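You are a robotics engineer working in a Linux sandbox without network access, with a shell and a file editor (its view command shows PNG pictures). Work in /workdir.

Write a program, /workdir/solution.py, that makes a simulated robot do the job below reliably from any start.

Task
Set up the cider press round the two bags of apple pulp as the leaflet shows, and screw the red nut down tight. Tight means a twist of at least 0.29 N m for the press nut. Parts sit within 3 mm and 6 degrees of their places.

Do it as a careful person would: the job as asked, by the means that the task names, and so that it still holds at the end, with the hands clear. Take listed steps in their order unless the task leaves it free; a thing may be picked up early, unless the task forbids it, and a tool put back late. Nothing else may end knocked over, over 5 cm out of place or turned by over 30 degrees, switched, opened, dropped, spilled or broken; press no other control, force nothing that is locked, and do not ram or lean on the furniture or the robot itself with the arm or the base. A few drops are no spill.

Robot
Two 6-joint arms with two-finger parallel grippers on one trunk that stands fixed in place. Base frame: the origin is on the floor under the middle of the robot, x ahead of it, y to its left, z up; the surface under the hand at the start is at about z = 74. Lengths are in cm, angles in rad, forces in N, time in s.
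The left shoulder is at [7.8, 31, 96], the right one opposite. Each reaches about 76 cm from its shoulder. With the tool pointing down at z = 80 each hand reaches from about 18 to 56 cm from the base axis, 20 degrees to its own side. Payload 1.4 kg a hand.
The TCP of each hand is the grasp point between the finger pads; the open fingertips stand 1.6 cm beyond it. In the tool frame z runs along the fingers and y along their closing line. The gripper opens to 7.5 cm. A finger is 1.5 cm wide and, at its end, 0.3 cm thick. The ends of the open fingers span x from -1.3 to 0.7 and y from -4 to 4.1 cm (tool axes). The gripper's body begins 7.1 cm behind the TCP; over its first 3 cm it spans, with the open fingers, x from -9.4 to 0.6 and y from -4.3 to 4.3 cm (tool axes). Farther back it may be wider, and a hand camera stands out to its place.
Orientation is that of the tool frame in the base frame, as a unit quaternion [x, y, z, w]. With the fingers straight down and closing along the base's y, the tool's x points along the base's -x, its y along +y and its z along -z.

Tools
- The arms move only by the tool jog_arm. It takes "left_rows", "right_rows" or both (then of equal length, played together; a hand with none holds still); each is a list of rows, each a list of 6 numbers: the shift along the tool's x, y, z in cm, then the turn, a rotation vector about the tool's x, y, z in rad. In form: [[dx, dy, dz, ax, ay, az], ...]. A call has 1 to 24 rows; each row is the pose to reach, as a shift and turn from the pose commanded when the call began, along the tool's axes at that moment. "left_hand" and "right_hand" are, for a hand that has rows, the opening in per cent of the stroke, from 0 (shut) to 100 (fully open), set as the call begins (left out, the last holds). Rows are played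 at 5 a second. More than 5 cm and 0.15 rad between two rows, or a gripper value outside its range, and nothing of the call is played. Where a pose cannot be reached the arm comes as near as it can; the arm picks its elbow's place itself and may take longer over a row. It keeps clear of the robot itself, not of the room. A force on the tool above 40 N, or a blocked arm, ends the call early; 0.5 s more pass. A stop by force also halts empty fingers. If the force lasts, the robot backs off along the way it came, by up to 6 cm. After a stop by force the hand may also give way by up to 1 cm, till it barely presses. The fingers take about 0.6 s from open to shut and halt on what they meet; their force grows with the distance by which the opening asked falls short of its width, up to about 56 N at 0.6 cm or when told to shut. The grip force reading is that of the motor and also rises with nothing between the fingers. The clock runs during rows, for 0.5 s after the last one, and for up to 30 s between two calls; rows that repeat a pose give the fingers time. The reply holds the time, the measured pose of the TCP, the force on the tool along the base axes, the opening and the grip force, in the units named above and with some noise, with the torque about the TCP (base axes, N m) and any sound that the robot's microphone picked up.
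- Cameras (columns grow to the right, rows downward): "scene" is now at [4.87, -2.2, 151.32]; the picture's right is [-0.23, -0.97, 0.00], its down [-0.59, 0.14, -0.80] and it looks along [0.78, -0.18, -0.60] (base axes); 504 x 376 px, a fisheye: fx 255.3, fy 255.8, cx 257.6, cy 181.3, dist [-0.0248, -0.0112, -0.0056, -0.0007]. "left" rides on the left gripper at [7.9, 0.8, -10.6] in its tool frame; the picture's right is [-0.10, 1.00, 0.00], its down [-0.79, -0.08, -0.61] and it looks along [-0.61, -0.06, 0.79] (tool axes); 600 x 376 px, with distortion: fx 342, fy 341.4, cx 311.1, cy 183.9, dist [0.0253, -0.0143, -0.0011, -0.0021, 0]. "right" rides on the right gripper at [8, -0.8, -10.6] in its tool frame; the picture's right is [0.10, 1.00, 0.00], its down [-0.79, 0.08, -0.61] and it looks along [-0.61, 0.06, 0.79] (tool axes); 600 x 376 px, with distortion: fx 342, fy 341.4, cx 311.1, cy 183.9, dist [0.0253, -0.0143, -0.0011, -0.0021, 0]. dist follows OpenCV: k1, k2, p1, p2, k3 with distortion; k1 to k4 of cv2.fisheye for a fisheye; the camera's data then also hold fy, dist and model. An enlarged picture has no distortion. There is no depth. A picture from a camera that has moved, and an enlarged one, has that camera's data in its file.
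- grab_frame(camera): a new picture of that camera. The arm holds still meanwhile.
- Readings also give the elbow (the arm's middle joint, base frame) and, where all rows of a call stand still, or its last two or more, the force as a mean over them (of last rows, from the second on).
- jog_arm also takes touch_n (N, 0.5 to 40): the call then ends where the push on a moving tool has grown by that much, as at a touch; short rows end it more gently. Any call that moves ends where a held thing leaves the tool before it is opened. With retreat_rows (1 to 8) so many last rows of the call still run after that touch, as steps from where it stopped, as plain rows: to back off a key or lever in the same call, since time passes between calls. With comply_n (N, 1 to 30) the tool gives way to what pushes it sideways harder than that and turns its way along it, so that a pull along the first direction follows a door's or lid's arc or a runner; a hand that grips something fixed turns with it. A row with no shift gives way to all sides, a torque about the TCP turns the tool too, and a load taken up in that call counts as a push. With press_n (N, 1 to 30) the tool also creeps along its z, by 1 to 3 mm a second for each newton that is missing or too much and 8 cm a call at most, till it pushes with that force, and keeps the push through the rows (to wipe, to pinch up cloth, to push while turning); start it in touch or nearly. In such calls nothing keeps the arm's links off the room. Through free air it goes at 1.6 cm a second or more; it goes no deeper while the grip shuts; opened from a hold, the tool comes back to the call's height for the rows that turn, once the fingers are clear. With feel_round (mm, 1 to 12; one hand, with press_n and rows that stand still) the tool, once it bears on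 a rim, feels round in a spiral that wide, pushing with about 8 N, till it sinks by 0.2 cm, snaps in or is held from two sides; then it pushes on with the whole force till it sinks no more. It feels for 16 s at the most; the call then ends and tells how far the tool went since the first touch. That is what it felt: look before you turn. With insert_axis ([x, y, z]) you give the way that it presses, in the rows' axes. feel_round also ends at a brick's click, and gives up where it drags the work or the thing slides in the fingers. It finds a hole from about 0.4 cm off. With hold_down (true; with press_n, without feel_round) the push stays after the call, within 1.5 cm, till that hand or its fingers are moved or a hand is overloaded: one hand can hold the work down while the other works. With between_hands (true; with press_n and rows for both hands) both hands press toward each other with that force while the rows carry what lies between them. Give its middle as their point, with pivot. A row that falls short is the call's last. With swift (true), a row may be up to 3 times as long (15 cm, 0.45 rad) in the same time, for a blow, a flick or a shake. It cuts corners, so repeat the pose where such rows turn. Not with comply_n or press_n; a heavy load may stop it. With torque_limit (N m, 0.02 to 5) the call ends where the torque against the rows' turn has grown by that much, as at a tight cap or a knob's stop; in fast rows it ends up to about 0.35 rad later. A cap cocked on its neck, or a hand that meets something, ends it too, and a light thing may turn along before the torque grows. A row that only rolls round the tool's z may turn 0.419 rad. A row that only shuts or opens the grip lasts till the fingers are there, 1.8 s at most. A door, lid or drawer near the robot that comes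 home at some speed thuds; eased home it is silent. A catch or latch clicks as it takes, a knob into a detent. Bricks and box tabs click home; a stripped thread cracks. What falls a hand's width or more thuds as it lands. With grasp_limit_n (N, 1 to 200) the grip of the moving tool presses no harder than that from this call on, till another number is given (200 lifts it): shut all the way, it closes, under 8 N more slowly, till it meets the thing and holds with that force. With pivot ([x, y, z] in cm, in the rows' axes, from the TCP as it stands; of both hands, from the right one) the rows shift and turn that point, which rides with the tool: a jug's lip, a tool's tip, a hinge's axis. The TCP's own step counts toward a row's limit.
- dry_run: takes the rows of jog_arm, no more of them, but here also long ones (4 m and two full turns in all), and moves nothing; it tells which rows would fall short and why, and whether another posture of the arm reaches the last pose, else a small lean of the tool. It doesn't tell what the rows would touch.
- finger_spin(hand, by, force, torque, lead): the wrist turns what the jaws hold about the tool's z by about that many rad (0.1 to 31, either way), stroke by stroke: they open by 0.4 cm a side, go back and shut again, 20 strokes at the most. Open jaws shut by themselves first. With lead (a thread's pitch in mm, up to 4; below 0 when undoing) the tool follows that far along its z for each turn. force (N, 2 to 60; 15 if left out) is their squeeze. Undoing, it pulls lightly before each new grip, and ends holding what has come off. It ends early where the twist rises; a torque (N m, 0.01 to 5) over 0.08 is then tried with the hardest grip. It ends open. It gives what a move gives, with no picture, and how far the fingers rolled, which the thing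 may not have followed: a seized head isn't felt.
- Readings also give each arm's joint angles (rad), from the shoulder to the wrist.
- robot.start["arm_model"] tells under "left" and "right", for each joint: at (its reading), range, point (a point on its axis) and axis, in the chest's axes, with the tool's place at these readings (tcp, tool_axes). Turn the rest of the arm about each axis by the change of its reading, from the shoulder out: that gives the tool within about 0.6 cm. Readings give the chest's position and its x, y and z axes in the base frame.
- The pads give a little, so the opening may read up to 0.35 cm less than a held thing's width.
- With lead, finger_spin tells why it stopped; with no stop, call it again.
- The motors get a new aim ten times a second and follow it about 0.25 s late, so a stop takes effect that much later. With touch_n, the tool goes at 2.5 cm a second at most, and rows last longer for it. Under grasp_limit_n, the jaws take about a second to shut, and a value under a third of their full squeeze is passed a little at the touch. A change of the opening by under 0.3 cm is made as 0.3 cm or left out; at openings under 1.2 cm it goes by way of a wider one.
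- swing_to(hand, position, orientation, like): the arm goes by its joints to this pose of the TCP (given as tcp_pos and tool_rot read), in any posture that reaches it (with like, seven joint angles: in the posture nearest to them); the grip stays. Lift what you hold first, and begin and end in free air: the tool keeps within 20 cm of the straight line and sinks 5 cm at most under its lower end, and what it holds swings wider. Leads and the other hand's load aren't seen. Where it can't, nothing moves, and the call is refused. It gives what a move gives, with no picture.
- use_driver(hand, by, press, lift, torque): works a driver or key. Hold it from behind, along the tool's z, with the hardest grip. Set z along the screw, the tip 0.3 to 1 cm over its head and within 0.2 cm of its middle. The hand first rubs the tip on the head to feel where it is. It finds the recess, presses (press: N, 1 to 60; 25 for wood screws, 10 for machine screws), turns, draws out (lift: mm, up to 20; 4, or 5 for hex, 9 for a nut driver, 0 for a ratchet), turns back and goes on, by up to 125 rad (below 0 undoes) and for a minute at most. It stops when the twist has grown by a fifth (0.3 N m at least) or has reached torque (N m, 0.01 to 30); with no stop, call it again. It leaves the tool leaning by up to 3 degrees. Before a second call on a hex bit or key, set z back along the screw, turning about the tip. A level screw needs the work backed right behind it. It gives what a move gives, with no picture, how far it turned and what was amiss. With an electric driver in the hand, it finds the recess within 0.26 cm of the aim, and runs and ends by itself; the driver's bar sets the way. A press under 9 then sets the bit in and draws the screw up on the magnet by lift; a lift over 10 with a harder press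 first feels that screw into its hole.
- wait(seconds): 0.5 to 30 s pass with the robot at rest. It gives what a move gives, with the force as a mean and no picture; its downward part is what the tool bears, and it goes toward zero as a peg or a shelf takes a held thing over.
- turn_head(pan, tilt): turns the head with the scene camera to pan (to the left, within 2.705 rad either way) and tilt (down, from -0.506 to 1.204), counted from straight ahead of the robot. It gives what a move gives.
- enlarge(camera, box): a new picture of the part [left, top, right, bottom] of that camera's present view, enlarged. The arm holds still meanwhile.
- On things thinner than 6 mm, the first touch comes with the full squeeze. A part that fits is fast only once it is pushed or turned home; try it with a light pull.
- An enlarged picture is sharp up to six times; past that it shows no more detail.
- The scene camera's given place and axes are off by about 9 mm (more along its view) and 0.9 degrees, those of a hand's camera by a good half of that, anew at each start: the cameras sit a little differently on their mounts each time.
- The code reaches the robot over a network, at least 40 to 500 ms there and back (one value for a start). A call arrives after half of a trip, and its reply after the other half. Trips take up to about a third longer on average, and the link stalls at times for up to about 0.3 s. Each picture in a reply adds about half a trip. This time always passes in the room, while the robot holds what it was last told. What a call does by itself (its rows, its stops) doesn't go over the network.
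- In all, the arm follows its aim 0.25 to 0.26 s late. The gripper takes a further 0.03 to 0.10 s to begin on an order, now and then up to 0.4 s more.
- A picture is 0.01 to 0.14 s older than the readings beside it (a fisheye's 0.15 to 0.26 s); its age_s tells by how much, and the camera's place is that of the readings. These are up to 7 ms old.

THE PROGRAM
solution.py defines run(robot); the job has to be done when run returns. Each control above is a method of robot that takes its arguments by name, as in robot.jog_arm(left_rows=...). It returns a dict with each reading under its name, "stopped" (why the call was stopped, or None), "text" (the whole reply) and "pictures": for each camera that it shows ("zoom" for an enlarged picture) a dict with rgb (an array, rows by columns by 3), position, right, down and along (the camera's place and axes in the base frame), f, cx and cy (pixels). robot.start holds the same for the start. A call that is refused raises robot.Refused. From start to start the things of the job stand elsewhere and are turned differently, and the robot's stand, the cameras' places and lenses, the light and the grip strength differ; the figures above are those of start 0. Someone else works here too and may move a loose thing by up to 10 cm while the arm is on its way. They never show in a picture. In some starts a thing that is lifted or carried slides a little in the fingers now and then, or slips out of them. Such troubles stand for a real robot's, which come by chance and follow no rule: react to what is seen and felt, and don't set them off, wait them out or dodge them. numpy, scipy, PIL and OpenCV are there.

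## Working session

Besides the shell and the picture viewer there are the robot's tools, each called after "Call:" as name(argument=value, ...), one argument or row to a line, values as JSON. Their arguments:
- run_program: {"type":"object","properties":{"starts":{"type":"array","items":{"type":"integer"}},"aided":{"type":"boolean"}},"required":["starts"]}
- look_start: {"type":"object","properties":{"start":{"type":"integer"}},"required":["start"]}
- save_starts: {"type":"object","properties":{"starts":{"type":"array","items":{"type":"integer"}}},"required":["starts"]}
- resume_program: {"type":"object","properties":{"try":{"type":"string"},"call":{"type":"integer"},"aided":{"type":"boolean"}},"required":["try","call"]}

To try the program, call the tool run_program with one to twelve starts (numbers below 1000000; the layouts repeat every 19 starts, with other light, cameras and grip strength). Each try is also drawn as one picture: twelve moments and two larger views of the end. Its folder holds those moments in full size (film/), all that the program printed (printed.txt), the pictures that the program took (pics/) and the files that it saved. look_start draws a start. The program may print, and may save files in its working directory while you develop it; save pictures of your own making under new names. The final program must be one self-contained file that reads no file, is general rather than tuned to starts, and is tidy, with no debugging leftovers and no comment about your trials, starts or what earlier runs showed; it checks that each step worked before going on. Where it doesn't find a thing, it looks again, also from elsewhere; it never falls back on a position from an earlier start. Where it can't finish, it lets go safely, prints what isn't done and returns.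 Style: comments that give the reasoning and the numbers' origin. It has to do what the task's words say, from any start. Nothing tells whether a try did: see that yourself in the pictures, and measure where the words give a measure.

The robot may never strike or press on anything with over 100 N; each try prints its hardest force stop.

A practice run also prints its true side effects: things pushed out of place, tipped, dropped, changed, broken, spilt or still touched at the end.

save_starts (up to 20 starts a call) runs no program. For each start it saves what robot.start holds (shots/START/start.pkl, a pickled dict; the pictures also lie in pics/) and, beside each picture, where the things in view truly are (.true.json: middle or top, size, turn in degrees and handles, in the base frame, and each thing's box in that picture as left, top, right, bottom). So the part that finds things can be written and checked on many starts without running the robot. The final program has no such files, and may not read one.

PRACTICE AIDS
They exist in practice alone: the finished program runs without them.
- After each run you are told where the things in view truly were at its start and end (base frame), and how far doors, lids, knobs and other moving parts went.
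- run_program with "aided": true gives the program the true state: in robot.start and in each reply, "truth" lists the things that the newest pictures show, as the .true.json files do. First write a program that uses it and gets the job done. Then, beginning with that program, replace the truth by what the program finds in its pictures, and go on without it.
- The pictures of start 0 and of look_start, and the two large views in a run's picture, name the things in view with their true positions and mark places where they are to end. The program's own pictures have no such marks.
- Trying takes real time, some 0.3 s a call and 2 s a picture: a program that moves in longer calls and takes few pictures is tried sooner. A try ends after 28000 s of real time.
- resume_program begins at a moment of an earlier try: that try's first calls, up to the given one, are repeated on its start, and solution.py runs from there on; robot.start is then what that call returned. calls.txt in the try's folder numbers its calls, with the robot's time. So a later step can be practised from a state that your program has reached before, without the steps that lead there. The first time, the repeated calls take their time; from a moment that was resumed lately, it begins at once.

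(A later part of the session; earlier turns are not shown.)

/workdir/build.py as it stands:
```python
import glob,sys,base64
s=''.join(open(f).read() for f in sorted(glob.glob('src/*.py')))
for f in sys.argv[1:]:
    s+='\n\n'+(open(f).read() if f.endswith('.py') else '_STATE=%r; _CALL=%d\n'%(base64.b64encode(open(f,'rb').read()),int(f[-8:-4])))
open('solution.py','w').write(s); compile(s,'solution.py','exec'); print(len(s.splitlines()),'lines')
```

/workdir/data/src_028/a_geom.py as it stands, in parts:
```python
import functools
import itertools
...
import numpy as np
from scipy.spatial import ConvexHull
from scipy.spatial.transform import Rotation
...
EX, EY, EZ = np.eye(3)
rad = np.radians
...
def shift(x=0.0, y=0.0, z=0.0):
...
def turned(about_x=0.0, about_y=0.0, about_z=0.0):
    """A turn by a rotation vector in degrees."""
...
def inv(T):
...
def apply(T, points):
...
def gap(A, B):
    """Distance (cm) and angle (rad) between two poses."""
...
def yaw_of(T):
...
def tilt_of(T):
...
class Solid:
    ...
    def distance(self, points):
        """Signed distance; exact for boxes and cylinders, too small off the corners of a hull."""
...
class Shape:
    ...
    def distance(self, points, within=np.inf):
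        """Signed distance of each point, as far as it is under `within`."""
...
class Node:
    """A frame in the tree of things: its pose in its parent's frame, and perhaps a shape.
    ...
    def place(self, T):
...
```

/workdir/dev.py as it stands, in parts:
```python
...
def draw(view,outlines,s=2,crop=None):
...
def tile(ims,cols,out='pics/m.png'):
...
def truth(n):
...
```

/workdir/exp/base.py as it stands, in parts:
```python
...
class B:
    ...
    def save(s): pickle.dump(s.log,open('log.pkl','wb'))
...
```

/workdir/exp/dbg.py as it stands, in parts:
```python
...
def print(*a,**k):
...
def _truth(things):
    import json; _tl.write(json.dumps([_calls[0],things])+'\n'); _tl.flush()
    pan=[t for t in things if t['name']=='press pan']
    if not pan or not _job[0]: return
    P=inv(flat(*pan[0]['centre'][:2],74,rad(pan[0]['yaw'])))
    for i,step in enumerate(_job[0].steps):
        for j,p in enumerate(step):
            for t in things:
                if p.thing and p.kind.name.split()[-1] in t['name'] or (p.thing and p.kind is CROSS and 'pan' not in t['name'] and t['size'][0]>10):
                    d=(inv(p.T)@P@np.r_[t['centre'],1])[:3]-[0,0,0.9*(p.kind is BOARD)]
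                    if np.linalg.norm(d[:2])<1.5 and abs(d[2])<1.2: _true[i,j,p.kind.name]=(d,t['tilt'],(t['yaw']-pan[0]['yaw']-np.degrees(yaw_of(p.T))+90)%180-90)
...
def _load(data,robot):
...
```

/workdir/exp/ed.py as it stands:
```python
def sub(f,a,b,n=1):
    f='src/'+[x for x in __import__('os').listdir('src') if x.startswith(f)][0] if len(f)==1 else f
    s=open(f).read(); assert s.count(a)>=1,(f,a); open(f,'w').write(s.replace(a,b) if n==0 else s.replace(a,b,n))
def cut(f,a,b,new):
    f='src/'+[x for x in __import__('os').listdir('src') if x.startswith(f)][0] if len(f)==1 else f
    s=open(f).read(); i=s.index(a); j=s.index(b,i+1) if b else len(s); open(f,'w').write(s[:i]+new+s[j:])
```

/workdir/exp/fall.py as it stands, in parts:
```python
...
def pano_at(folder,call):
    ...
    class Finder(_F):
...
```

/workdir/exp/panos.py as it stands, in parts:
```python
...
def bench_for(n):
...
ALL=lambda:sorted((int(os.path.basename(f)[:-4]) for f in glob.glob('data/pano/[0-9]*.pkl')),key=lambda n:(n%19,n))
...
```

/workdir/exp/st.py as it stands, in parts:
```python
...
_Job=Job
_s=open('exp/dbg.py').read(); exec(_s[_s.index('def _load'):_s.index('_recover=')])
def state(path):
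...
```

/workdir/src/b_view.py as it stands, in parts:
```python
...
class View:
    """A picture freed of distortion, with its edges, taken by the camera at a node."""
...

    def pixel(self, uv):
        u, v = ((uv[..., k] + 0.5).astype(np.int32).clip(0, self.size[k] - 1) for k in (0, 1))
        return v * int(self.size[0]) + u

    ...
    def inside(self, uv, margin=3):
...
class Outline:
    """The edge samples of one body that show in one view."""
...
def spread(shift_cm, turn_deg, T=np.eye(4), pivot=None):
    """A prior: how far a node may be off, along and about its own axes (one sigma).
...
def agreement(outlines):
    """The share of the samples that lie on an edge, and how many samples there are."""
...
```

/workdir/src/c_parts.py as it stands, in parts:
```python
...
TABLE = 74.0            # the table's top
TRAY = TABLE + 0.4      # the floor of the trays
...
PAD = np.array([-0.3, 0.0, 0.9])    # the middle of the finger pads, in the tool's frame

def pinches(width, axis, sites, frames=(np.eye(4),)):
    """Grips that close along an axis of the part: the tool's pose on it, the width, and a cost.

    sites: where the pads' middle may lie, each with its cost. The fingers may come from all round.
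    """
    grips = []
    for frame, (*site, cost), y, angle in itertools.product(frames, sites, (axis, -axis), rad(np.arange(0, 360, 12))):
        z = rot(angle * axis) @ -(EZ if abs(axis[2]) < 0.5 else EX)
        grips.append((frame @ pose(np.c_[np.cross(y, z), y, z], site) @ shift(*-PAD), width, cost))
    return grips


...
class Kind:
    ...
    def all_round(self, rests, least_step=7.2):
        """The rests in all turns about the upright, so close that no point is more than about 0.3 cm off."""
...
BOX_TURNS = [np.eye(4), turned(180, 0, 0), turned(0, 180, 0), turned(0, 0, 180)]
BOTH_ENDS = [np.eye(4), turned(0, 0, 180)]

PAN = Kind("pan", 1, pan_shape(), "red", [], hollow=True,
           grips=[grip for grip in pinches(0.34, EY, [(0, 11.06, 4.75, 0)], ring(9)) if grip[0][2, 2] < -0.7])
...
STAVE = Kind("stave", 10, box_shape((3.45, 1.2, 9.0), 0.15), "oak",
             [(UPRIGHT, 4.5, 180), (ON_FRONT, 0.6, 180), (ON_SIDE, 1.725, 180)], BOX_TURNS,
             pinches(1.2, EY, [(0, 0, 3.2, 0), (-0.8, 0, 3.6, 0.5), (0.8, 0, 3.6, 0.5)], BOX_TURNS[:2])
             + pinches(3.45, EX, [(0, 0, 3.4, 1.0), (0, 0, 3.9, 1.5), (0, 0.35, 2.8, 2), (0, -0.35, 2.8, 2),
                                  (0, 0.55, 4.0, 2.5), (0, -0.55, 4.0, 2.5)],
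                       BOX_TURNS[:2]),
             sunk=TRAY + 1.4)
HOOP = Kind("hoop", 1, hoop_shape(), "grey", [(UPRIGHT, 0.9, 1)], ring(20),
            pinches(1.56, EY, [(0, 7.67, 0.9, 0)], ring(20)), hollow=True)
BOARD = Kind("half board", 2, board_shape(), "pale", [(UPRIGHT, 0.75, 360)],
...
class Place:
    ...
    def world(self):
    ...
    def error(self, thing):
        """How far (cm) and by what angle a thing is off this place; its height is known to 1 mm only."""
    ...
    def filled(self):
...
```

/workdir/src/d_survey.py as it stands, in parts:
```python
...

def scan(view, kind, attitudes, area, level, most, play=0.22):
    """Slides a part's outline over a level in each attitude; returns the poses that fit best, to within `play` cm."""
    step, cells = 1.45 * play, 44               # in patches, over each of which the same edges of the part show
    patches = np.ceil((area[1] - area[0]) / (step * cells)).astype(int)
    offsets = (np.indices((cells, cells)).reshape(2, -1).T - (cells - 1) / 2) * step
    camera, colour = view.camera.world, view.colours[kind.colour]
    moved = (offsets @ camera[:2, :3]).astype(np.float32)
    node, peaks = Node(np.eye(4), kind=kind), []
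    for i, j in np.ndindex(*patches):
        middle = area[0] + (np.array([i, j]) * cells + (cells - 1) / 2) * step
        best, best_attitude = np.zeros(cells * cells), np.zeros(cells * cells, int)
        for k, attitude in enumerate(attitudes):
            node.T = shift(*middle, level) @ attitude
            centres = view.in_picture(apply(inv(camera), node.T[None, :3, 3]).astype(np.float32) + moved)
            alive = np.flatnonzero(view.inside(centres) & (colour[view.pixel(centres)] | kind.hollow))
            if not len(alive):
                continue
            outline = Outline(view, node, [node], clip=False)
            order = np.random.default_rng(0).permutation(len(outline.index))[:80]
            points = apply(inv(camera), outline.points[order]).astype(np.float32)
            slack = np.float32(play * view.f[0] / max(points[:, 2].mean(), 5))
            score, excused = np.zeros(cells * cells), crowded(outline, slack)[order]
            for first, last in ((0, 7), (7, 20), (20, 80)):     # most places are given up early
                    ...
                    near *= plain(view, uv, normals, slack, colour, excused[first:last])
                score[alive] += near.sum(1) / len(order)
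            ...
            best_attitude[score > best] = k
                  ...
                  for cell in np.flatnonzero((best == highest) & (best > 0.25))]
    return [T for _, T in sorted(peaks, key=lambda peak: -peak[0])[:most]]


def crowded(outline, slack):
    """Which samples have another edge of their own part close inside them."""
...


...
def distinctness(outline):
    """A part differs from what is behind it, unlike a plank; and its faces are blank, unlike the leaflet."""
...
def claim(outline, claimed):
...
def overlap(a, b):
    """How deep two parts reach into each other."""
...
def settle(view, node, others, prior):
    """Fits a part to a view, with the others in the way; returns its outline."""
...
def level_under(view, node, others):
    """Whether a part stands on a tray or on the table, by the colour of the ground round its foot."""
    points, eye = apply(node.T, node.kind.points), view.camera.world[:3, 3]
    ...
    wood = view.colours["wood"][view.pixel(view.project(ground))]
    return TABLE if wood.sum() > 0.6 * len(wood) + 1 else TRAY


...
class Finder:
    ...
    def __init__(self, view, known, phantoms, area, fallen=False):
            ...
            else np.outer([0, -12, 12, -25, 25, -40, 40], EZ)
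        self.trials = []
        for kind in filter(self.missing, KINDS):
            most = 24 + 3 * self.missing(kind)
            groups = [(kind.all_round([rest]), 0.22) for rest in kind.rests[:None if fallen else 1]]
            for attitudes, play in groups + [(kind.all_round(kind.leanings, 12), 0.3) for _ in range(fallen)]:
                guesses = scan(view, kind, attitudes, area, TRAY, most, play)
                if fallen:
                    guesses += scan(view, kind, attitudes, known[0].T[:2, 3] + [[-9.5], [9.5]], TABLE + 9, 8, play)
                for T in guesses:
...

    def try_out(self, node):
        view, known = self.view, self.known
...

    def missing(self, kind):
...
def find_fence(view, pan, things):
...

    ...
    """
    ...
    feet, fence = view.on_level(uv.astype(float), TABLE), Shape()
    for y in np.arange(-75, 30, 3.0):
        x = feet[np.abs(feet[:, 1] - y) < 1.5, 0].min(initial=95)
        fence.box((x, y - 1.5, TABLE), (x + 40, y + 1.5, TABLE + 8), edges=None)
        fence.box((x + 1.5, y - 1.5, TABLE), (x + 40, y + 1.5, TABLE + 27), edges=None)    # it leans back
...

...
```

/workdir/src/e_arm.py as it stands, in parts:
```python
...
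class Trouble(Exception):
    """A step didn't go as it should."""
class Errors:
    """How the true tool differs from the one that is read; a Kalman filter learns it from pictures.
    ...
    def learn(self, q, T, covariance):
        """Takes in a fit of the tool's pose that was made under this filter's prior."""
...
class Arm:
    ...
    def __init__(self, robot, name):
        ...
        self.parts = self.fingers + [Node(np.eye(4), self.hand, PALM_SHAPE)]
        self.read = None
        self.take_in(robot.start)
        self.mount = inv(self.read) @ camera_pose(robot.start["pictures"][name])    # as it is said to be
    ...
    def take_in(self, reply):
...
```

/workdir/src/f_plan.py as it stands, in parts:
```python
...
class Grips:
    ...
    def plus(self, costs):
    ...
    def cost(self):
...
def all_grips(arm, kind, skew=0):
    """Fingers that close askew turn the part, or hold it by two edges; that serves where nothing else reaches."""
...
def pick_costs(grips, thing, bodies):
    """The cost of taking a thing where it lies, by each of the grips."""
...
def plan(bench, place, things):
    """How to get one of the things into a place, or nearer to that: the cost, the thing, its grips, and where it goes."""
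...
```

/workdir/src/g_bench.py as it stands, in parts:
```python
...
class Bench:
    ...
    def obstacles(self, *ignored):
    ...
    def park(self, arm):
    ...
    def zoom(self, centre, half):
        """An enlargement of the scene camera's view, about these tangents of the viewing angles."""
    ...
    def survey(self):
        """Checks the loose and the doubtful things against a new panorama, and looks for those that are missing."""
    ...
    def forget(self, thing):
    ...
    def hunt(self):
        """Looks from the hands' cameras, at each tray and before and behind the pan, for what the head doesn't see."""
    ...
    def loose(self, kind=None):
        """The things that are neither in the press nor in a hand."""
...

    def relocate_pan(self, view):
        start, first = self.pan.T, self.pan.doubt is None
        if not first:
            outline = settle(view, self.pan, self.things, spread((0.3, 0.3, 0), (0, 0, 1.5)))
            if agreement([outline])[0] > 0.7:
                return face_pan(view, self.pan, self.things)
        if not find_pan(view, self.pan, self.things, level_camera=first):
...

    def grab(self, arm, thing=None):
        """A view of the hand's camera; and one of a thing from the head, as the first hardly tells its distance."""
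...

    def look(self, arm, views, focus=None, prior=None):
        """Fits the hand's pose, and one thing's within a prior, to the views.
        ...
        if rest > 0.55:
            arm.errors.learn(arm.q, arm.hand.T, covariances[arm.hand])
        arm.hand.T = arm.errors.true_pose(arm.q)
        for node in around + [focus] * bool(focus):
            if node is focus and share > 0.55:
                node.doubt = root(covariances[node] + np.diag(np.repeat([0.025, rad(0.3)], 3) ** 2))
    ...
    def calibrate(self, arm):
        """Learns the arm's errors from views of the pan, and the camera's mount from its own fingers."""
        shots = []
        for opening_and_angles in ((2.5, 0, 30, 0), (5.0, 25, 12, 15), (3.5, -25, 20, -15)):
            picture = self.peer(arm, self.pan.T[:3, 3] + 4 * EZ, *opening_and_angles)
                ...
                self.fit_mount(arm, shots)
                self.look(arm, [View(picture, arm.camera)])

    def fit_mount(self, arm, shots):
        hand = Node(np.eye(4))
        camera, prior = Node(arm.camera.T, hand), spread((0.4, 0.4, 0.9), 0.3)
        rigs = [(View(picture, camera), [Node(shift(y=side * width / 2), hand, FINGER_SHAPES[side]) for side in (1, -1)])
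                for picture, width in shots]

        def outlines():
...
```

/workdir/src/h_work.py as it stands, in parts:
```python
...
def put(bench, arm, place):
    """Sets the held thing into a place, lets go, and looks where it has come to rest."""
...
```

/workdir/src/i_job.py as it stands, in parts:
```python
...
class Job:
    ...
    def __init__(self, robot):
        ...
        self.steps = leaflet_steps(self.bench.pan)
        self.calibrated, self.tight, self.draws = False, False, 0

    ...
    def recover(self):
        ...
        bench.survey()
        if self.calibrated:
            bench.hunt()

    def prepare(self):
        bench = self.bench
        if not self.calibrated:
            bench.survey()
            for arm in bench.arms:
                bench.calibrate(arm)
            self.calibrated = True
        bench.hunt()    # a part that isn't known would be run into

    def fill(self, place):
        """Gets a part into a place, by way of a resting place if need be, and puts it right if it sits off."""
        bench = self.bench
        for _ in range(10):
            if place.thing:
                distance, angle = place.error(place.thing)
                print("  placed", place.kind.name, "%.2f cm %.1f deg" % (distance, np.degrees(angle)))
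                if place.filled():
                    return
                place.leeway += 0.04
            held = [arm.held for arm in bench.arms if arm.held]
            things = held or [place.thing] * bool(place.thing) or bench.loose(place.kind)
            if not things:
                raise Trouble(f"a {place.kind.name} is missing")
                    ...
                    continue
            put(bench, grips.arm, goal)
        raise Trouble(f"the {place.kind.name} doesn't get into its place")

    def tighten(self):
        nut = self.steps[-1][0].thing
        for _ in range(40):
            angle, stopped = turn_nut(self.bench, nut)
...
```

```bash
cd /workdir; export OMP_NUM_THREADS=1 OPENBLAS_NUM_THREADS=1; cat > /tmp/e5.py <<'E'
exec(open('exp/ed.py').read())
sub('a','from scipy.spatial import ConvexHull','from scipy.ndimage import grey_opening\nfrom scipy.spatial import ConvexHull')
sub('d','''    for y in np.arange(-75, 30, 3.0):
        x = feet[np.abs(feet[:, 1] - y) < 1.5, 0].min(initial=95)
''','''    ys = np.arange(-75, 30, 3.0)
    xs = [feet[np.abs(feet[:, 1] - y) < 1.5, 0].min(initial=95) for y in ys]
    for x, y in zip(grey_opening(xs, 4), ys):       # brown drawings on the leaflet would leave notches
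''')
E
python3 /tmp/e5.py; tail -2 /tmp/o1; python3 -m cProfile -s cumtime exp/fall.py runs/028_start62/state0123.bin | head -40 | cut -c1-150
```

```text
  trials True [('stave', 33.5, 36.1, 76.0, 73, 0.72), ('stave', 33.5, 36.2, 75.8, 105, 0.69), ('stave', 33.5, 36.2, 75.8, 106, 0.68)]
runs/028_start72/state0690.bin 20 157s [('stave', array([33.51, 36.14, 75.93]), 74, np.float64(0.72))]
  trials False [('stave', 80.3, -32.7, 78.9, 0, 0.24), ('stave', 81.1, -32.9, 78.9, 0, 0.24)]
  trials False []
  trials True [('stave', 84.3, 43.4, 75.1, 90, 0.25), ('stave', 59.1, -9.6, 79.3, 89, 0.24), ('stave', 63.4, 1.5, 74.7, 90, 0.22)]
runs/028_start62/state0123.bin 19 178s []
         37481841 function calls (37464190 primitive calls) in 197.852 seconds

   Ordered by: cumulative time

   ncalls  tottime  percall  cumtime  percall filename:lineno(function)
    426/1    0.098    0.000  197.866  197.866 {built-in method builtins.exec}
        1    0.001    0.001  197.865  197.865 fall.py:1(<module>)
        1    0.001    0.001  190.240  190.240 <string>:67(survey)
        2    0.005    0.002  188.929   94.465 <string>:191(__init__)
        1    0.000    0.000  184.693  184.693 <string>:93(find)
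        9   24.685    2.743  171.852   19.095 <string>:39(scan)
    33306    2.780    0.000   58.047    0.002 <string>:127(__init__)
    68220   11.552    0.000   37.198    0.001 <string>:143(update)
    32597   10.614    0.000   36.962    0.001 <string>:77(crowded)
  1717612   31.855    0.000   31.855    0.000 {method 'reduce' of 'numpy.ufunc' objects}
   164318    5.143    0.000   25.853    0.000 <string>:90(edge_distance)
   601488    5.768    0.000   19.790    0.000 _linalg.py:2623(norm)
   443127    5.664    0.000   19.107    0.000 <string>:23(dot)
    33623    1.387    0.000   18.920    0.001 <string>:114(first_hit)
   262251    3.145    0.000   18.200    0.000 <string>:86(pixel)
      167    0.008    0.000   16.429    0.098 <string>:209(try_out)
    65019    4.007    0.000   15.898    0.000 <string>:86(plain)
   554640    0.574    0.000   15.628    0.000 {method 'sum' of 'numpy.ndarray' objects}
   786753    4.456    0.000   15.055    0.000 <string>:87(<genexpr>)
   554640    0.358    0.000   15.053    0.000 _methods.py:49(_sum)
    57555    1.435    0.000   13.992    0.000 <string>:271(entry)
   144711    4.398    0.000   13.753    0.000 numeric.py:1556(cross)
      403    0.025    0.000   11.941    0.030 <string>:138(settle)
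   635923    0.600    0.000   10.893    0.000 {method 'clip' of 'numpy.ndarray' objects}
   635965    8.674    0.000   10.293    0.000 _methods.py:98(_clip)
   130023    5.476    0.000    8.919    0.000 <string>:94(in_picture)
   434179    2.362    0.000    8.346    0.000 numeric.py:1482(moveaxis)
   331419    2.744    0.000    7.925    0.000 <string>:18(unit)
   192458    2.223    0.000    6.555    0.000 <string>:57(inv)
        8    0.011    0.001    6.377    0.797 <string>:147(best_turn)
   164321    5.769    0.000    5.769    0.000 {method 'take' of 'numpy.ndarray' objects}
```

```bash
cd /workdir; python3 -c "
from PIL import Image
Image.open('/tmp/f62_123.jpg').crop((300,200,1100,700)).save('/tmp/m.png')"
```

```text
(no output)
```

View /tmp/m.png

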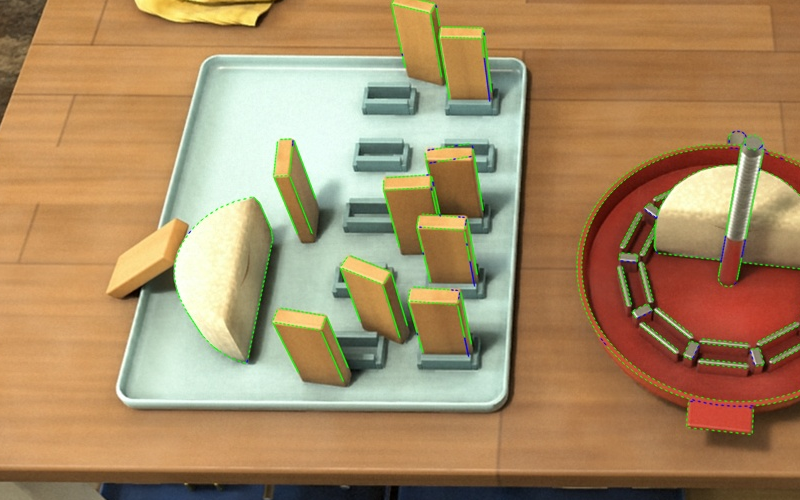

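```bash
cd /workdir; export OMP_NUM_THREADS=1 OPENBLAS_NUM_THREADS=1; cat > /tmp/a.py <<'E'
import sys; sys.argv=sys.argv[:1]
exec(open('exp/fall.py').read())
path='runs/028_start62/state0123.bin'
job=_load(open(path,'rb').read(),None); b=job.bench; v=View(pano_at('runs/028_start62',123),b.eye)
st=min(b.loose(STAVE),key=lambda t:np.linalg.norm(t.T[:2,3]-[46.9,35.9])); b.forget(st)
known=[b.pan]+b.things
A=STAVE.all_round(STAVE.leanings,12); print(len(STAVE.leanings),len(A))
G=scan(v,STAVE,A,np.array([[38,25.],[56,43]]),TRAY,8,0.3)
F=Finder.__new__(Finder); F.view,F.known,F.phantoms,F.fallen=v,known,[],True; F.claimed=np.zeros(v.size[::-1],np.uint8); F.trials=[]; F.turns=13 * (np.indices((3, 3, 3)).reshape(3, -1).T - 1)
ims=[]
for T in G:
    n=Node(T,kind=STAVE); o0=Outline(v,n,known+[n]); F.try_out(n); o=Outline(v,n,known+[n]); print(T[:3,3],round(np.degrees(tilt_of(T))),n.T[:3,3],round(np.degrees(tilt_of(n.T))),n.quality,agreement([o]),distinctness(o) if len(o.index) else 0,max(overlap(n,k) for k in known))
    ims+=[draw(v,[x],1)[380:540,380:560] for x in (o0,o)]
tile([cv2.resize(i,None,fx=1.5,fy=1.5) for i in ims[:8]],4,'/tmp/m.png')
E
python3 /tmp/a.py
```

```text
45 1346
[50.18 25.87 78.94] 39 [46.98 24.07 83.67] 40 0.1322104946489564 (np.float64(0.45161290322580644), 31) 0.8239524914668156 0.1844490119760107
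[46.7  34.57 77.63] 55 [47.3  33.89 77.85] 47 0.7546811577070366 (np.float64(0.907563025210084), 119) 0.9989846882067228 0.16193391870242113
[47.57 27.61 78.24] 56 [43.62 25.27 84.25] 62 0.1344053487218428 (np.float64(0.47191011235955055), 89) 0.619515574255655 0.03639364198568229
[39.3  25.43 79.09] 26 [37.35 24.09 82.63] 29 0.10613966197706798 (np.float64(0.3333333333333333), 42) 0.5532944295889515 0.14389958685588633
[48.88 27.61 78.24] 56 [44.88 25.09 84.59] 53 0.12729973738526376 (np.float64(0.42696629213483145), 89) 0.6512586460557095 0.09204256373099673
[54.09 33.7  78.78] 28 [54.09 33.81 78.78] 28 0.06830873992549084 (np.float64(0.449438202247191), 89) 0.5443938499273255 0.0
[51.92 26.74 78.29] 38 [47.44 24.53 84.62] 39 0.13346511621744167 (np.float64(0.47619047619047616), 42) 0.5290743282863072 0.03625811658276756
[40.61 27.17 78.94] 39 [37.97 25.36 83.77] 39 0.09857946706806521 (np.float64(0.4523809523809524), 42) 0.8802970477512905 0.17724555664285635
```

View /tmp/m.png

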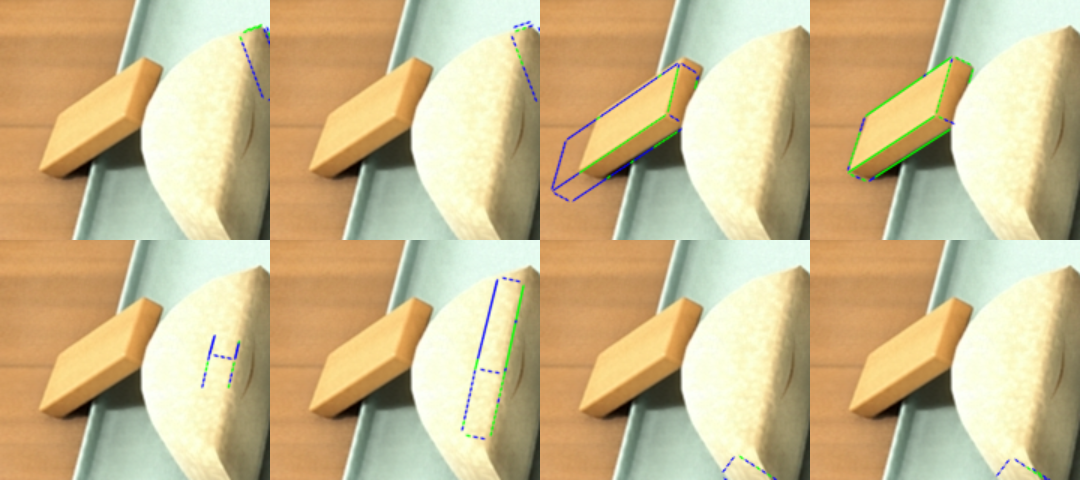

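```bash
cd /workdir; export OMP_NUM_THREADS=1 OPENBLAS_NUM_THREADS=1; cat > /tmp/e6.py <<'E'
exec(open('exp/ed.py').read())
sub('a','import functools','import copy\nimport functools')
sub('b','''    def pixel(self, uv):''','''    def without(self, claimed):
        """The same view, less the edges that are explained already."""
        rest = copy.copy(self)
        rest.ridge = self.ridge & (claimed == 0)
        vars(rest).pop("distances", None)
        return rest

    def pixel(self, uv):''')
sub('d','''        self.trials = []
        for kind in filter''','''        self.trials, unclaimed = [], view.without(self.claimed)
        for kind in filter''')
sub('d','guesses = scan(view, kind','guesses = scan(unclaimed, kind')
sub('d','guesses += scan(view, kind','guesses += scan(unclaimed, kind')
# G calibration
sub('g','''        shots = []
        for opening_and_angles''','''        shots, arm.errors = [], Errors(arm.side)
        arm.take_in(arm.reply)
        for opening_and_angles''')
sub('g','''                self.look(arm, [View(picture, arm.camera)])

''','''                self.look(arm, [View(picture, arm.camera)])
        # Had the pan been moved meanwhile, that would have passed for an error of the arm.
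        self.park(arm)
        if not self.pan_stands(self.overlook(self.pan)):
            raise Trouble("the pan has been moved")
        arm.calibrated = True

''')
sub('g','''    def relocate_pan(self, view):
        start, first = self.pan.T, self.pan.doubt is None
        if not first:
            outline = settle(view, self.pan, self.things, spread((0.3, 0.3, 0), (0, 0, 1.5)))
            if agreement([outline])[0] > 0.7:
''','''    def pan_stands(self, view):
        """Whether the pan is still where it is thought to be."""
        probe = Node(self.pan.T, kind=PAN)
        outline = settle(view, probe, self.things, spread((0.3, 0.3, 0), (0, 0, 1.5)))
        return agreement([outline])[0] > 0.65 and gap(probe.T, self.pan.T)[0] < 0.3

    def relocate_pan(self, view):
        start, first = self.pan.T, self.pan.doubt is None
        if not first:
            outline = settle(view, self.pan, self.things, spread((0.3, 0.3, 0), (0, 0, 1.5)))
            if agreement([outline])[0] > 0.7:
''')
cut('g','    def grab(self','    def look(','''    def overlook(self, thing):
        """An enlarged view of a thing from the head."""
        seen = (inv(self.eye.T) @ thing.world)[:3, 3]
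        return View(self.zoom(seen[:2] / seen[2], 0.17), self.eye)

    def grab(self, arm, thing=None):
        """A view of the hand's camera; and one of a thing from the head, as the first hardly tells its distance."""
        views = [View(self.robot.grab_frame(camera=arm.name)["pictures"][arm.name], arm.camera)]
        return views + [self.overlook(thing)] if thing else views

''')
sub('g','''            arm.errors.learn(arm.q, arm.hand.T, covariances[arm.hand])
''','''            arm.errors.learn(arm.q, arm.hand.T, covariances[arm.hand])
        elif count > 40:    # perhaps the hand is farther off than the filter thinks possible
            arm.errors.covariance += np.diag(0.15 * Errors.SIGMAS) ** 2
''')
sub('e','''        self.read = None
        self.take_in(robot.start)''','''        self.read, self.calibrated = None, False
        self.take_in(robot.start)''')
sub('i','self.calibrated, self.tight, self.draws = False, False, 0','self.tight, self.draws = False, 0')
sub('i','''        if self.calibrated:
            bench.hunt()''','''        if all(arm.calibrated for arm in bench.arms):
            bench.hunt()''')
sub('i','''        if not self.calibrated:
            bench.survey()
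            for arm in bench.arms:
                bench.calibrate(arm)
            self.calibrated = True
''','''        if bench.fence is None:
            bench.survey()
        for arm in bench.arms:
            if not arm.calibrated:
                bench.calibrate(arm)
''')
cut('i','''            if place.thing:
                distance''','''            if not things:''','''            if place.filled():
                return
            held = [arm.held for arm in bench.arms if arm.held]
            astray = [place.thing] if place.thing and place.thing.parent is bench.pan else []
            things = held or astray or bench.loose(place.kind)
''')
sub('i','''            put(bench, grips.arm, goal)
''','''            put(bench, grips.arm, goal)
            print("  placed", place.kind.name, "%.2f cm %.1f deg" % tuple(np.multiply(goal.error(thing), [1, 57.3])))
            place.leeway += 0.04 * bool(astray)     # what won't sit better after a few tries has to do
''')
sub('i','for _ in range(10):','for _ in range(14):')
sub('i','''        nut = self.steps[-1][0].thing
        for _ in range(40):''','''        place = self.steps[-1][0]
        self.fill(place)
        nut = place.thing
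        for _ in range(40):''')
E
python3 /tmp/e6.py; sed -n 56,92p src/i_job.py; (python3 exp/fall.py  runs/028_start72/state0000.bin > /tmp/o1 2>&1 &) ; python3 exp/fall.py runs/028_start62/state0123.bin; sleep 60; cat /tmp/o1
```

```text
            if not arm.calibrated:
                bench.calibrate(arm)
        bench.hunt()    # a part that isn't known would be run into

    def fill(self, place):
        """Gets a part into a place, by way of a resting place if need be, and puts it right if it sits off."""
        bench = self.bench
        for _ in range(14):
            if place.filled():
                return
            held = [arm.held for arm in bench.arms if arm.held]
            astray = [place.thing] if place.thing and place.thing.parent is bench.pan else []
            things = held or astray or bench.loose(place.kind)
            if not things:
                raise Trouble(f"a {place.kind.name} is missing")
            cost, thing, grips, goal = plan(bench, place, things)
            # A far pan leaves room before it to pass the bags from hand to hand; all else needs it near.
            if not held and self.draws < 3 and way_to_draw(bench) > 1.5 and (place.kind is not BAG or cost > AWKWARD):
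                self.draws += 1
                draw_pan_near(bench)
                continue
            if not np.isfinite(cost):
                raise Trouble(f"no hand can bring a {place.kind.name} to its place")
            print("plan", place.kind.name, grips.arm.name, "%.1f %.1f" % (cost, grips.cost), grips.skew, thing.world[:3, 3], "->", goal.world[:3, 3], goal is place)
            if thing.quality < SURE and bench.changed:
                bench.survey()      # with fewer things in the way, a doubtful one shows better
                continue
            if not held:
                if not approach(bench, thing, grips):
                    continue
                nearly = goal is place and not place.led and place.error(thing)[0] < NEARLY - 0.3
                pick(bench, thing, grips, place.drop if nearly else 3.0)
                if grips.skew:
                    check_hold(bench, grips.arm, askew=True)
                    continue
            put(bench, grips.arm, goal)
            print("  placed", place.kind.name, "%.2f cm %.1f deg" % tuple(np.multiply(goal.error(thing), [1, 57.3])))
  trials False [('stave', 80.3, -32.7, 78.9, 0, 0.24), ('stave', 81.1, -32.9, 78.9, 0, 0.24), ('stave', 22.1, 33.2, 78.9, 0, 0.2)]
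  trials False []
  trials True [('stave', 60.7, 49.6, 77.2, 74, 0.36), ('stave', 84.3, 43.4, 75.1, 90, 0.25), ('stave', 83.5, 45.6, 75.3, 83, 0.23)]
runs/028_start62/state0123.bin 19 149s []
runs/028_start72/state0000.bin 20 181s [('stave', array([33.28, 35.24, 76.29]), 109, np.float64(0.7))]
```

```bash
cd /workdir; export OMP_NUM_THREADS=1 OPENBLAS_NUM_THREADS=1; cat > /tmp/a.py <<'E'
import sys; sys.argv=sys.argv[:1]
exec(open('exp/fall.py').read())
src=open('src/d_survey.py').read(); s=src[src.index('def scan('):src.index('def crowded')].replace('[T for _, T in','[(_,T) for _, T in'); exec(s)
path='runs/028_start62/state0123.bin'
job=_load(open(path,'rb').read(),None); b=job.bench; v=View(pano_at('runs/028_start62',123),b.eye)
st=min(b.loose(STAVE),key=lambda t:np.linalg.norm(t.T[:2,3]-[46.9,35.9])); b.forget(st)
known=[b.pan]+b.things; cl=np.zeros(v.size[::-1],np.uint8)
for k in known: claim(Outline(v,k,known),cl)
A=STAVE.all_round(STAVE.leanings,12); area=b.area + [[-3, -12], [8, 12]]; print(area)
G=scan(v.without(cl),STAVE,A,area,TRAY,400,0.3)
for k,(s,T) in enumerate(G):
    if k<30 and k%3==0 or np.linalg.norm(T[:2,3]-[47.3,34])<2.5: print(k,round(s,2),T[:3,3],round(np.degrees(tilt_of(T))))
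E
python3 /tmp/a.py
```

```text
[[ 30.03 -65.35]
 [ 80.61  50.59]]
0 0.79 [ 87.01 -57.52  79.  ] 36
3 0.77 [ 81.36 -15.76  78.05] 53
6 0.74 [ 77.44 -52.3   79.  ] 36
9 0.69 [ 83.1  -32.73  77.02] 78
12 0.68 [57.   49.49 77.39] 70
15 0.68 [ 35.25 -14.89  79.09] 29
18 0.68 [47.43 49.49 77.39] 70
21 0.67 [ 75.27 -40.56  79.  ] 36
24 0.67 [82.66 47.75 77.39] 70
27 0.66 [53.52 49.49 77.39] 70
127 0.6 [47.86 33.39 77.63] 55
201 0.58 [46.56 34.26 78.29] 38
```

```bash
cd /workdir; export OMP_NUM_THREADS=1 OPENBLAS_NUM_THREADS=1; cat > /tmp/e7.py <<'E'
exec(open('exp/ed.py').read())
cut('d','''            most = 24 + 3 * self.missing(kind)''','''    def try_out''','''            groups = [(kind.all_round([rest]), 24 + 3 * self.missing(kind), 0.22)
                      for rest in kind.rests[:None if fallen else 1]]
            if fallen:      # the leanings are tried coarsely, so the right one may be far down the list
                groups.append((kind.all_round(kind.leanings, 12), 250, 0.3))
            for attitudes, most, play in groups:
                guesses = scan(unclaimed, kind, attitudes, area, TRAY, most, play)
                if fallen:
                    guesses += scan(unclaimed, kind, attitudes, known[0].T[:2, 3] + [[-9.5], [9.5]], TABLE + 9, 12, play)
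                for T in guesses:
                    self.try_out(Node(T, kind=kind))

''')
sub('d','''        best, best_attitude = np.zeros(cells * cells), np.zeros(cells * cells, int)
''','''        within = (middle + offsets < area[1]).all(1)
        best, best_attitude = np.zeros(cells * cells), np.zeros(cells * cells, int)
''')
sub('d','np.flatnonzero(view.inside(centres) & (colour','np.flatnonzero(within & view.inside(centres) & (colour')
E
python3 /tmp/e7.py;  (python3 exp/fall.py  runs/028_start62/state0467.bin runs/028_start6/state1033.bin > /tmp/o1 2>&1 &) ; python3 exp/fall.py runs/028_start62/state0123.bin runs/028_start72/state0690.bin; sleep 10; cat /tmp/o1
```

```text
  trials False [('stave', 80.3, -32.7, 78.9, 0, 0.24), ('stave', 81.1, -32.9, 78.9, 0, 0.24), ('stave', 22.1, 33.2, 78.9, 0, 0.2)]
  trials False []
  trials True [('stave', 47.6, 34.0, 77.5, 46, 0.79), ('stave', 47.6, 34.0, 77.5, 46, 0.66), ('stave', 70.5, -46.6, 78.2, 46, 0.37)]
runs/028_start62/state0123.bin 20 148s [('stave', array([47.56, 34.03, 77.49]), 47, np.float64(0.79))]
  trials False [('stave', 77.6, -29.8, 78.9, 0, 0.24), ('stave', 49.8, 4.8, 78.9, 0, 0.22)]
  trials False [('stave', 49.8, 4.8, 78.9, 0, 0.22)]
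  trials True [('stave', 33.5, 36.1, 76.0, 73, 0.73), ('stave', 33.5, 36.1, 76.0, 73, 0.72), ('stave', 33.5, 36.2, 75.8, 105, 0.69)]
runs/028_start72/state0690.bin 20 133s [('stave', array([33.51, 36.15, 75.92]), 74, np.float64(0.73))]
  trials False [('stave', 80.3, -32.7, 78.9, 0, 0.25), ('stave', 20.8, 31.1, 78.9, 0, 0.24), ('stave', 22.9, 32.6, 78.9, 0, 0.23)]
  trials True [('stave', 47.7, 35.9, 75.8, 105, 0.88), ('stave', 47.7, 35.9, 75.9, 74, 0.88), ('stave', 47.8, 36.0, 75.8, 105, 0.8)]
runs/028_start62/state0467.bin 20 149s [('stave', array([47.7 , 35.91, 75.88]), 106, np.float64(0.88))]
```

```bash
cd /workdir; export OMP_NUM_THREADS=1 OPENBLAS_NUM_THREADS=1; cat /tmp/o1 | tail -1; cat > /tmp/e8.py <<'E'
exec(open('exp/ed.py').read())
sub('c','''def pinches(width, axis, sites, frames=(np.eye(4),)):''','''def pinches(width, axis, sites, frames=(np.eye(4),), angles=np.arange(0, 360, 12)):''')
sub('c','''    sites: where the pads' middle may lie, each with its cost. The fingers may come from all round.''',
'''    sites: where the pads' middle may lie, each with its cost. angles: from where round that axis the fingers may come.''')
sub('c','rad(np.arange(0, 360, 12))):','rad(angles)):')
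sub('c','''             + pinches(3.45, EX, [(0, 0, 3.4, 1.0), (0, 0, 3.9, 1.5), (0, 0.35, 2.8, 2), (0, -0.35, 2.8, 2),
                                  (0, 0.55, 4.0, 2.5), (0, -0.55, 4.0, 2.5)],
                       BOX_TURNS[:2]),
''','''             + pinches(3.45, EX, [(0, 0, 3.4, 1.0), (0, 0, 3.9, 1.5), (0, 0.35, 2.8, 2), (0, -0.35, 2.8, 2),
                                  (0, 0.55, 4.0, 2.5), (0, -0.55, 4.0, 2.5)], BOX_TURNS[:2])
             # At the end of its reach, a hand lies nearly level and gets only the stave's tip.
             + pinches(3.45, EX, [(0, y, 4.2, 3) for y in (-0.6, 0, 0.6)], BOX_TURNS[:2], NEARLY_LEVEL)
             + pinches(1.2, EY, [(x, 0, 4.2, 3) for x in (-1.3, 1.3)], BOX_TURNS[:2], NEARLY_LEVEL),
''')
sub('c','''BOTH_ENDS = [np.eye(4), turned(0, 0, 180)]
''','''BOTH_ENDS = [np.eye(4), turned(0, 0, 180)]
NEARLY_LEVEL = np.r_[64:81:4, -80:-63:4]
''')
E
python3 /tmp/e8.py; cat > /tmp/a.py <<'E'
import sys; sys.argv=sys.argv[:1]
exec(open('exp/fall.py').read())
path='runs/028_start70/state0801.bin'
job=_load(open(path,'rb').read(),None); b=job.bench; b.view=View(pano_at('runs/028_start70',801),b.eye); b.panorama=lambda:b.view
p=[p for s in job.steps for p in s if not p.thing][0]
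for t in b.loose(STAVE): print(t.T[:3,3],np.degrees(yaw_of(t.T)))
for skew in (0,15,30,45):
    for a in b.arms:
        g=all_grips(a,STAVE,skew); g=g.plus(pick_costs(g,t,b.obstacles())); print(skew,a.name,len(g.T),g.costs[:4],g.widths[:4],[(np.round(180-np.degrees(tilt_of(t.T@T))),(T@shift(*PAD))[:3,3]) for T in g.T[:2]])
t0=time.time(); c,th,g,goal=plan(b,p,b.loose(STAVE)); print(c,g.skew,g.cost,goal.world[:3,3],time.time()-t0)
E
python3 /tmp/a.py
```

```text
runs/028_start6/state1033.bin 20 145s [('block', array([ 29.25, -18.81,  77.36]), 22, np.float64(0.91))]
[76.56  1.89 78.9 ] 57.51865658124441
0 left 0 [] [] []
0 right 0 [] [] []
15 left 1 [15.19] [3.9] [(np.float64(76.0), array([0. , 0.6, 4.2]))]
15 right 0 [] [] []
30 left 2 [ 8.45 13.52] [4.35 4.35] [(np.float64(78.0), array([0. , 0.6, 4.2])), (np.float64(74.0), array([0. , 0.6, 4.2]))]
30 right 0 [] [] []
45 left 0 [] [] []
45 right 0 [] [] []
28.740760577412683 15 25.96076057771605 [57.84 21.66 78.9 ] 20.354952573776245
```

```bash
cd /workdir; export OMP_NUM_THREADS=1 OPENBLAS_NUM_THREADS=1; cat > exp/panos2.py <<'E'
import sys; _a=sys.argv; __name__='x'
exec(open('exp/panos.py').read())
import resource
k,m=int(_a[1]),int(_a[2])
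for n in ([int(a) for a in _a[3:]] or ALL())[k::m]:
    b=bench_for(n); t=time.process_time(); b.find=lambda *a:None; b.survey()
    T=truth(n); pan=[x for x in T if x['name']=='press pan'][0]; off=b.pan.T[:2,3]-pan['centre'][:2]
    bad=[]; tab=0
    for x in b.things:
        y=min(T,key=lambda y:np.linalg.norm(np.array(y['centre'][:2])+off-x.T[:2,3])); d=np.linalg.norm(np.array(y['centre'][:2])+off-x.T[:2,3])
        low=apply(x.T,x.kind.points)[:,2].min(); tab+=low<74.2
        if d<1.5 and abs(low-y['foot_top_z'][0])>0.25: bad.append((x.kind.name,x.T[:2,3].round().tolist(),round(float(low),1),y['foot_top_z'][0]))
    print(n%19,n,len(b.things),'%.0fs'%(time.process_time()-t),'%dMB'%(resource.getrusage(0).ru_maxrss/1024),'minq %.2f'%min(x.quality for x in b.things),'table',tab,bad,flush=True)
E
(python3 exp/panos2.py 0 4 > /tmp/o1 2>&1 &); python3 exp/panos2.py 1 4; sleep 45; cat /tmp/o1
```

```text
0 57 20 56s 312MB minq 0.59 table 1 []
3 22 20 53s 448MB minq 0.69 table 1 []
5 62 20 51s 448MB minq 0.69 table 0 [('stave', [48.0, 36.0], 74.4, 74.0)]
7 64 20 53s 448MB minq 0.58 table 1 [('stave', [51.0, 30.0], 74.4, 74.0)]
9 47 20 48s 463MB minq 0.57 table 1 []
11 68 20 45s 463MB minq 0.62 table 1 []
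13 70 20 46s 463MB minq 0.53 table 1 []
15 72 19 54s 463MB minq 0.64 table 0 []
17 36 20 48s 463MB minq 0.56 table 1 []
0 19 20 54s 312MB minq 0.66 table 1 []
2 40 20 54s 448MB minq 0.51 table 1 []
4 42 20 51s 448MB minq 0.63 table 1 []
7 26 20 53s 455MB minq 0.67 table 1 [('stave', [50.0, 30.0], 74.4, 74.0)]
9 28 20 53s 455MB minq 0.61 table 1 []
11 49 20 48s 455MB minq 0.70 table 1 []
13 32 20 49s 456MB minq 0.62 table 1 []
15 34 19 53s 456MB minq 0.65 table 0 []
17 17 20 49s 456MB minq 0.67 table 1 []
```

```bash
cd /workdir; export OMP_NUM_THREADS=1 OPENBLAS_NUM_THREADS=1; cat > /tmp/e9.py <<'E'
exec(open('exp/ed.py').read())
sub('d','''    return TABLE if wood.sum() > 0.6 * len(wood) + 1 else TRAY''','''    return np.interp(wood.sum() / (len(wood) + 1), (0.15, 0.6), (TRAY, TABLE))''')
sub('d','''    """Whether a part stands on a tray or on the table, by the colour of the ground round its foot."""''','''    """The level of a tray or of the table, by the colour of the ground round a part's foot; in doubt, between them."""''')
sub('exp/dbg.py',"if p.thing and p.kind.name.split()[-1] in t['name'] or","if p.thing and p.kind.name.split()[-1] in t['name'] or")
E
python3 /tmp/e9.py; python3 build.py exp/dbg.py; python3 -m pyflakes solution.py 2>&1 | head; rm -rf data/src_029; cp -r src data/src_029; df -h /workdir | tail -1
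```

```text
2635 lines
python3.13: No module named pyflakes
/dev/vda        252G  3.3G   78G   5% /
```

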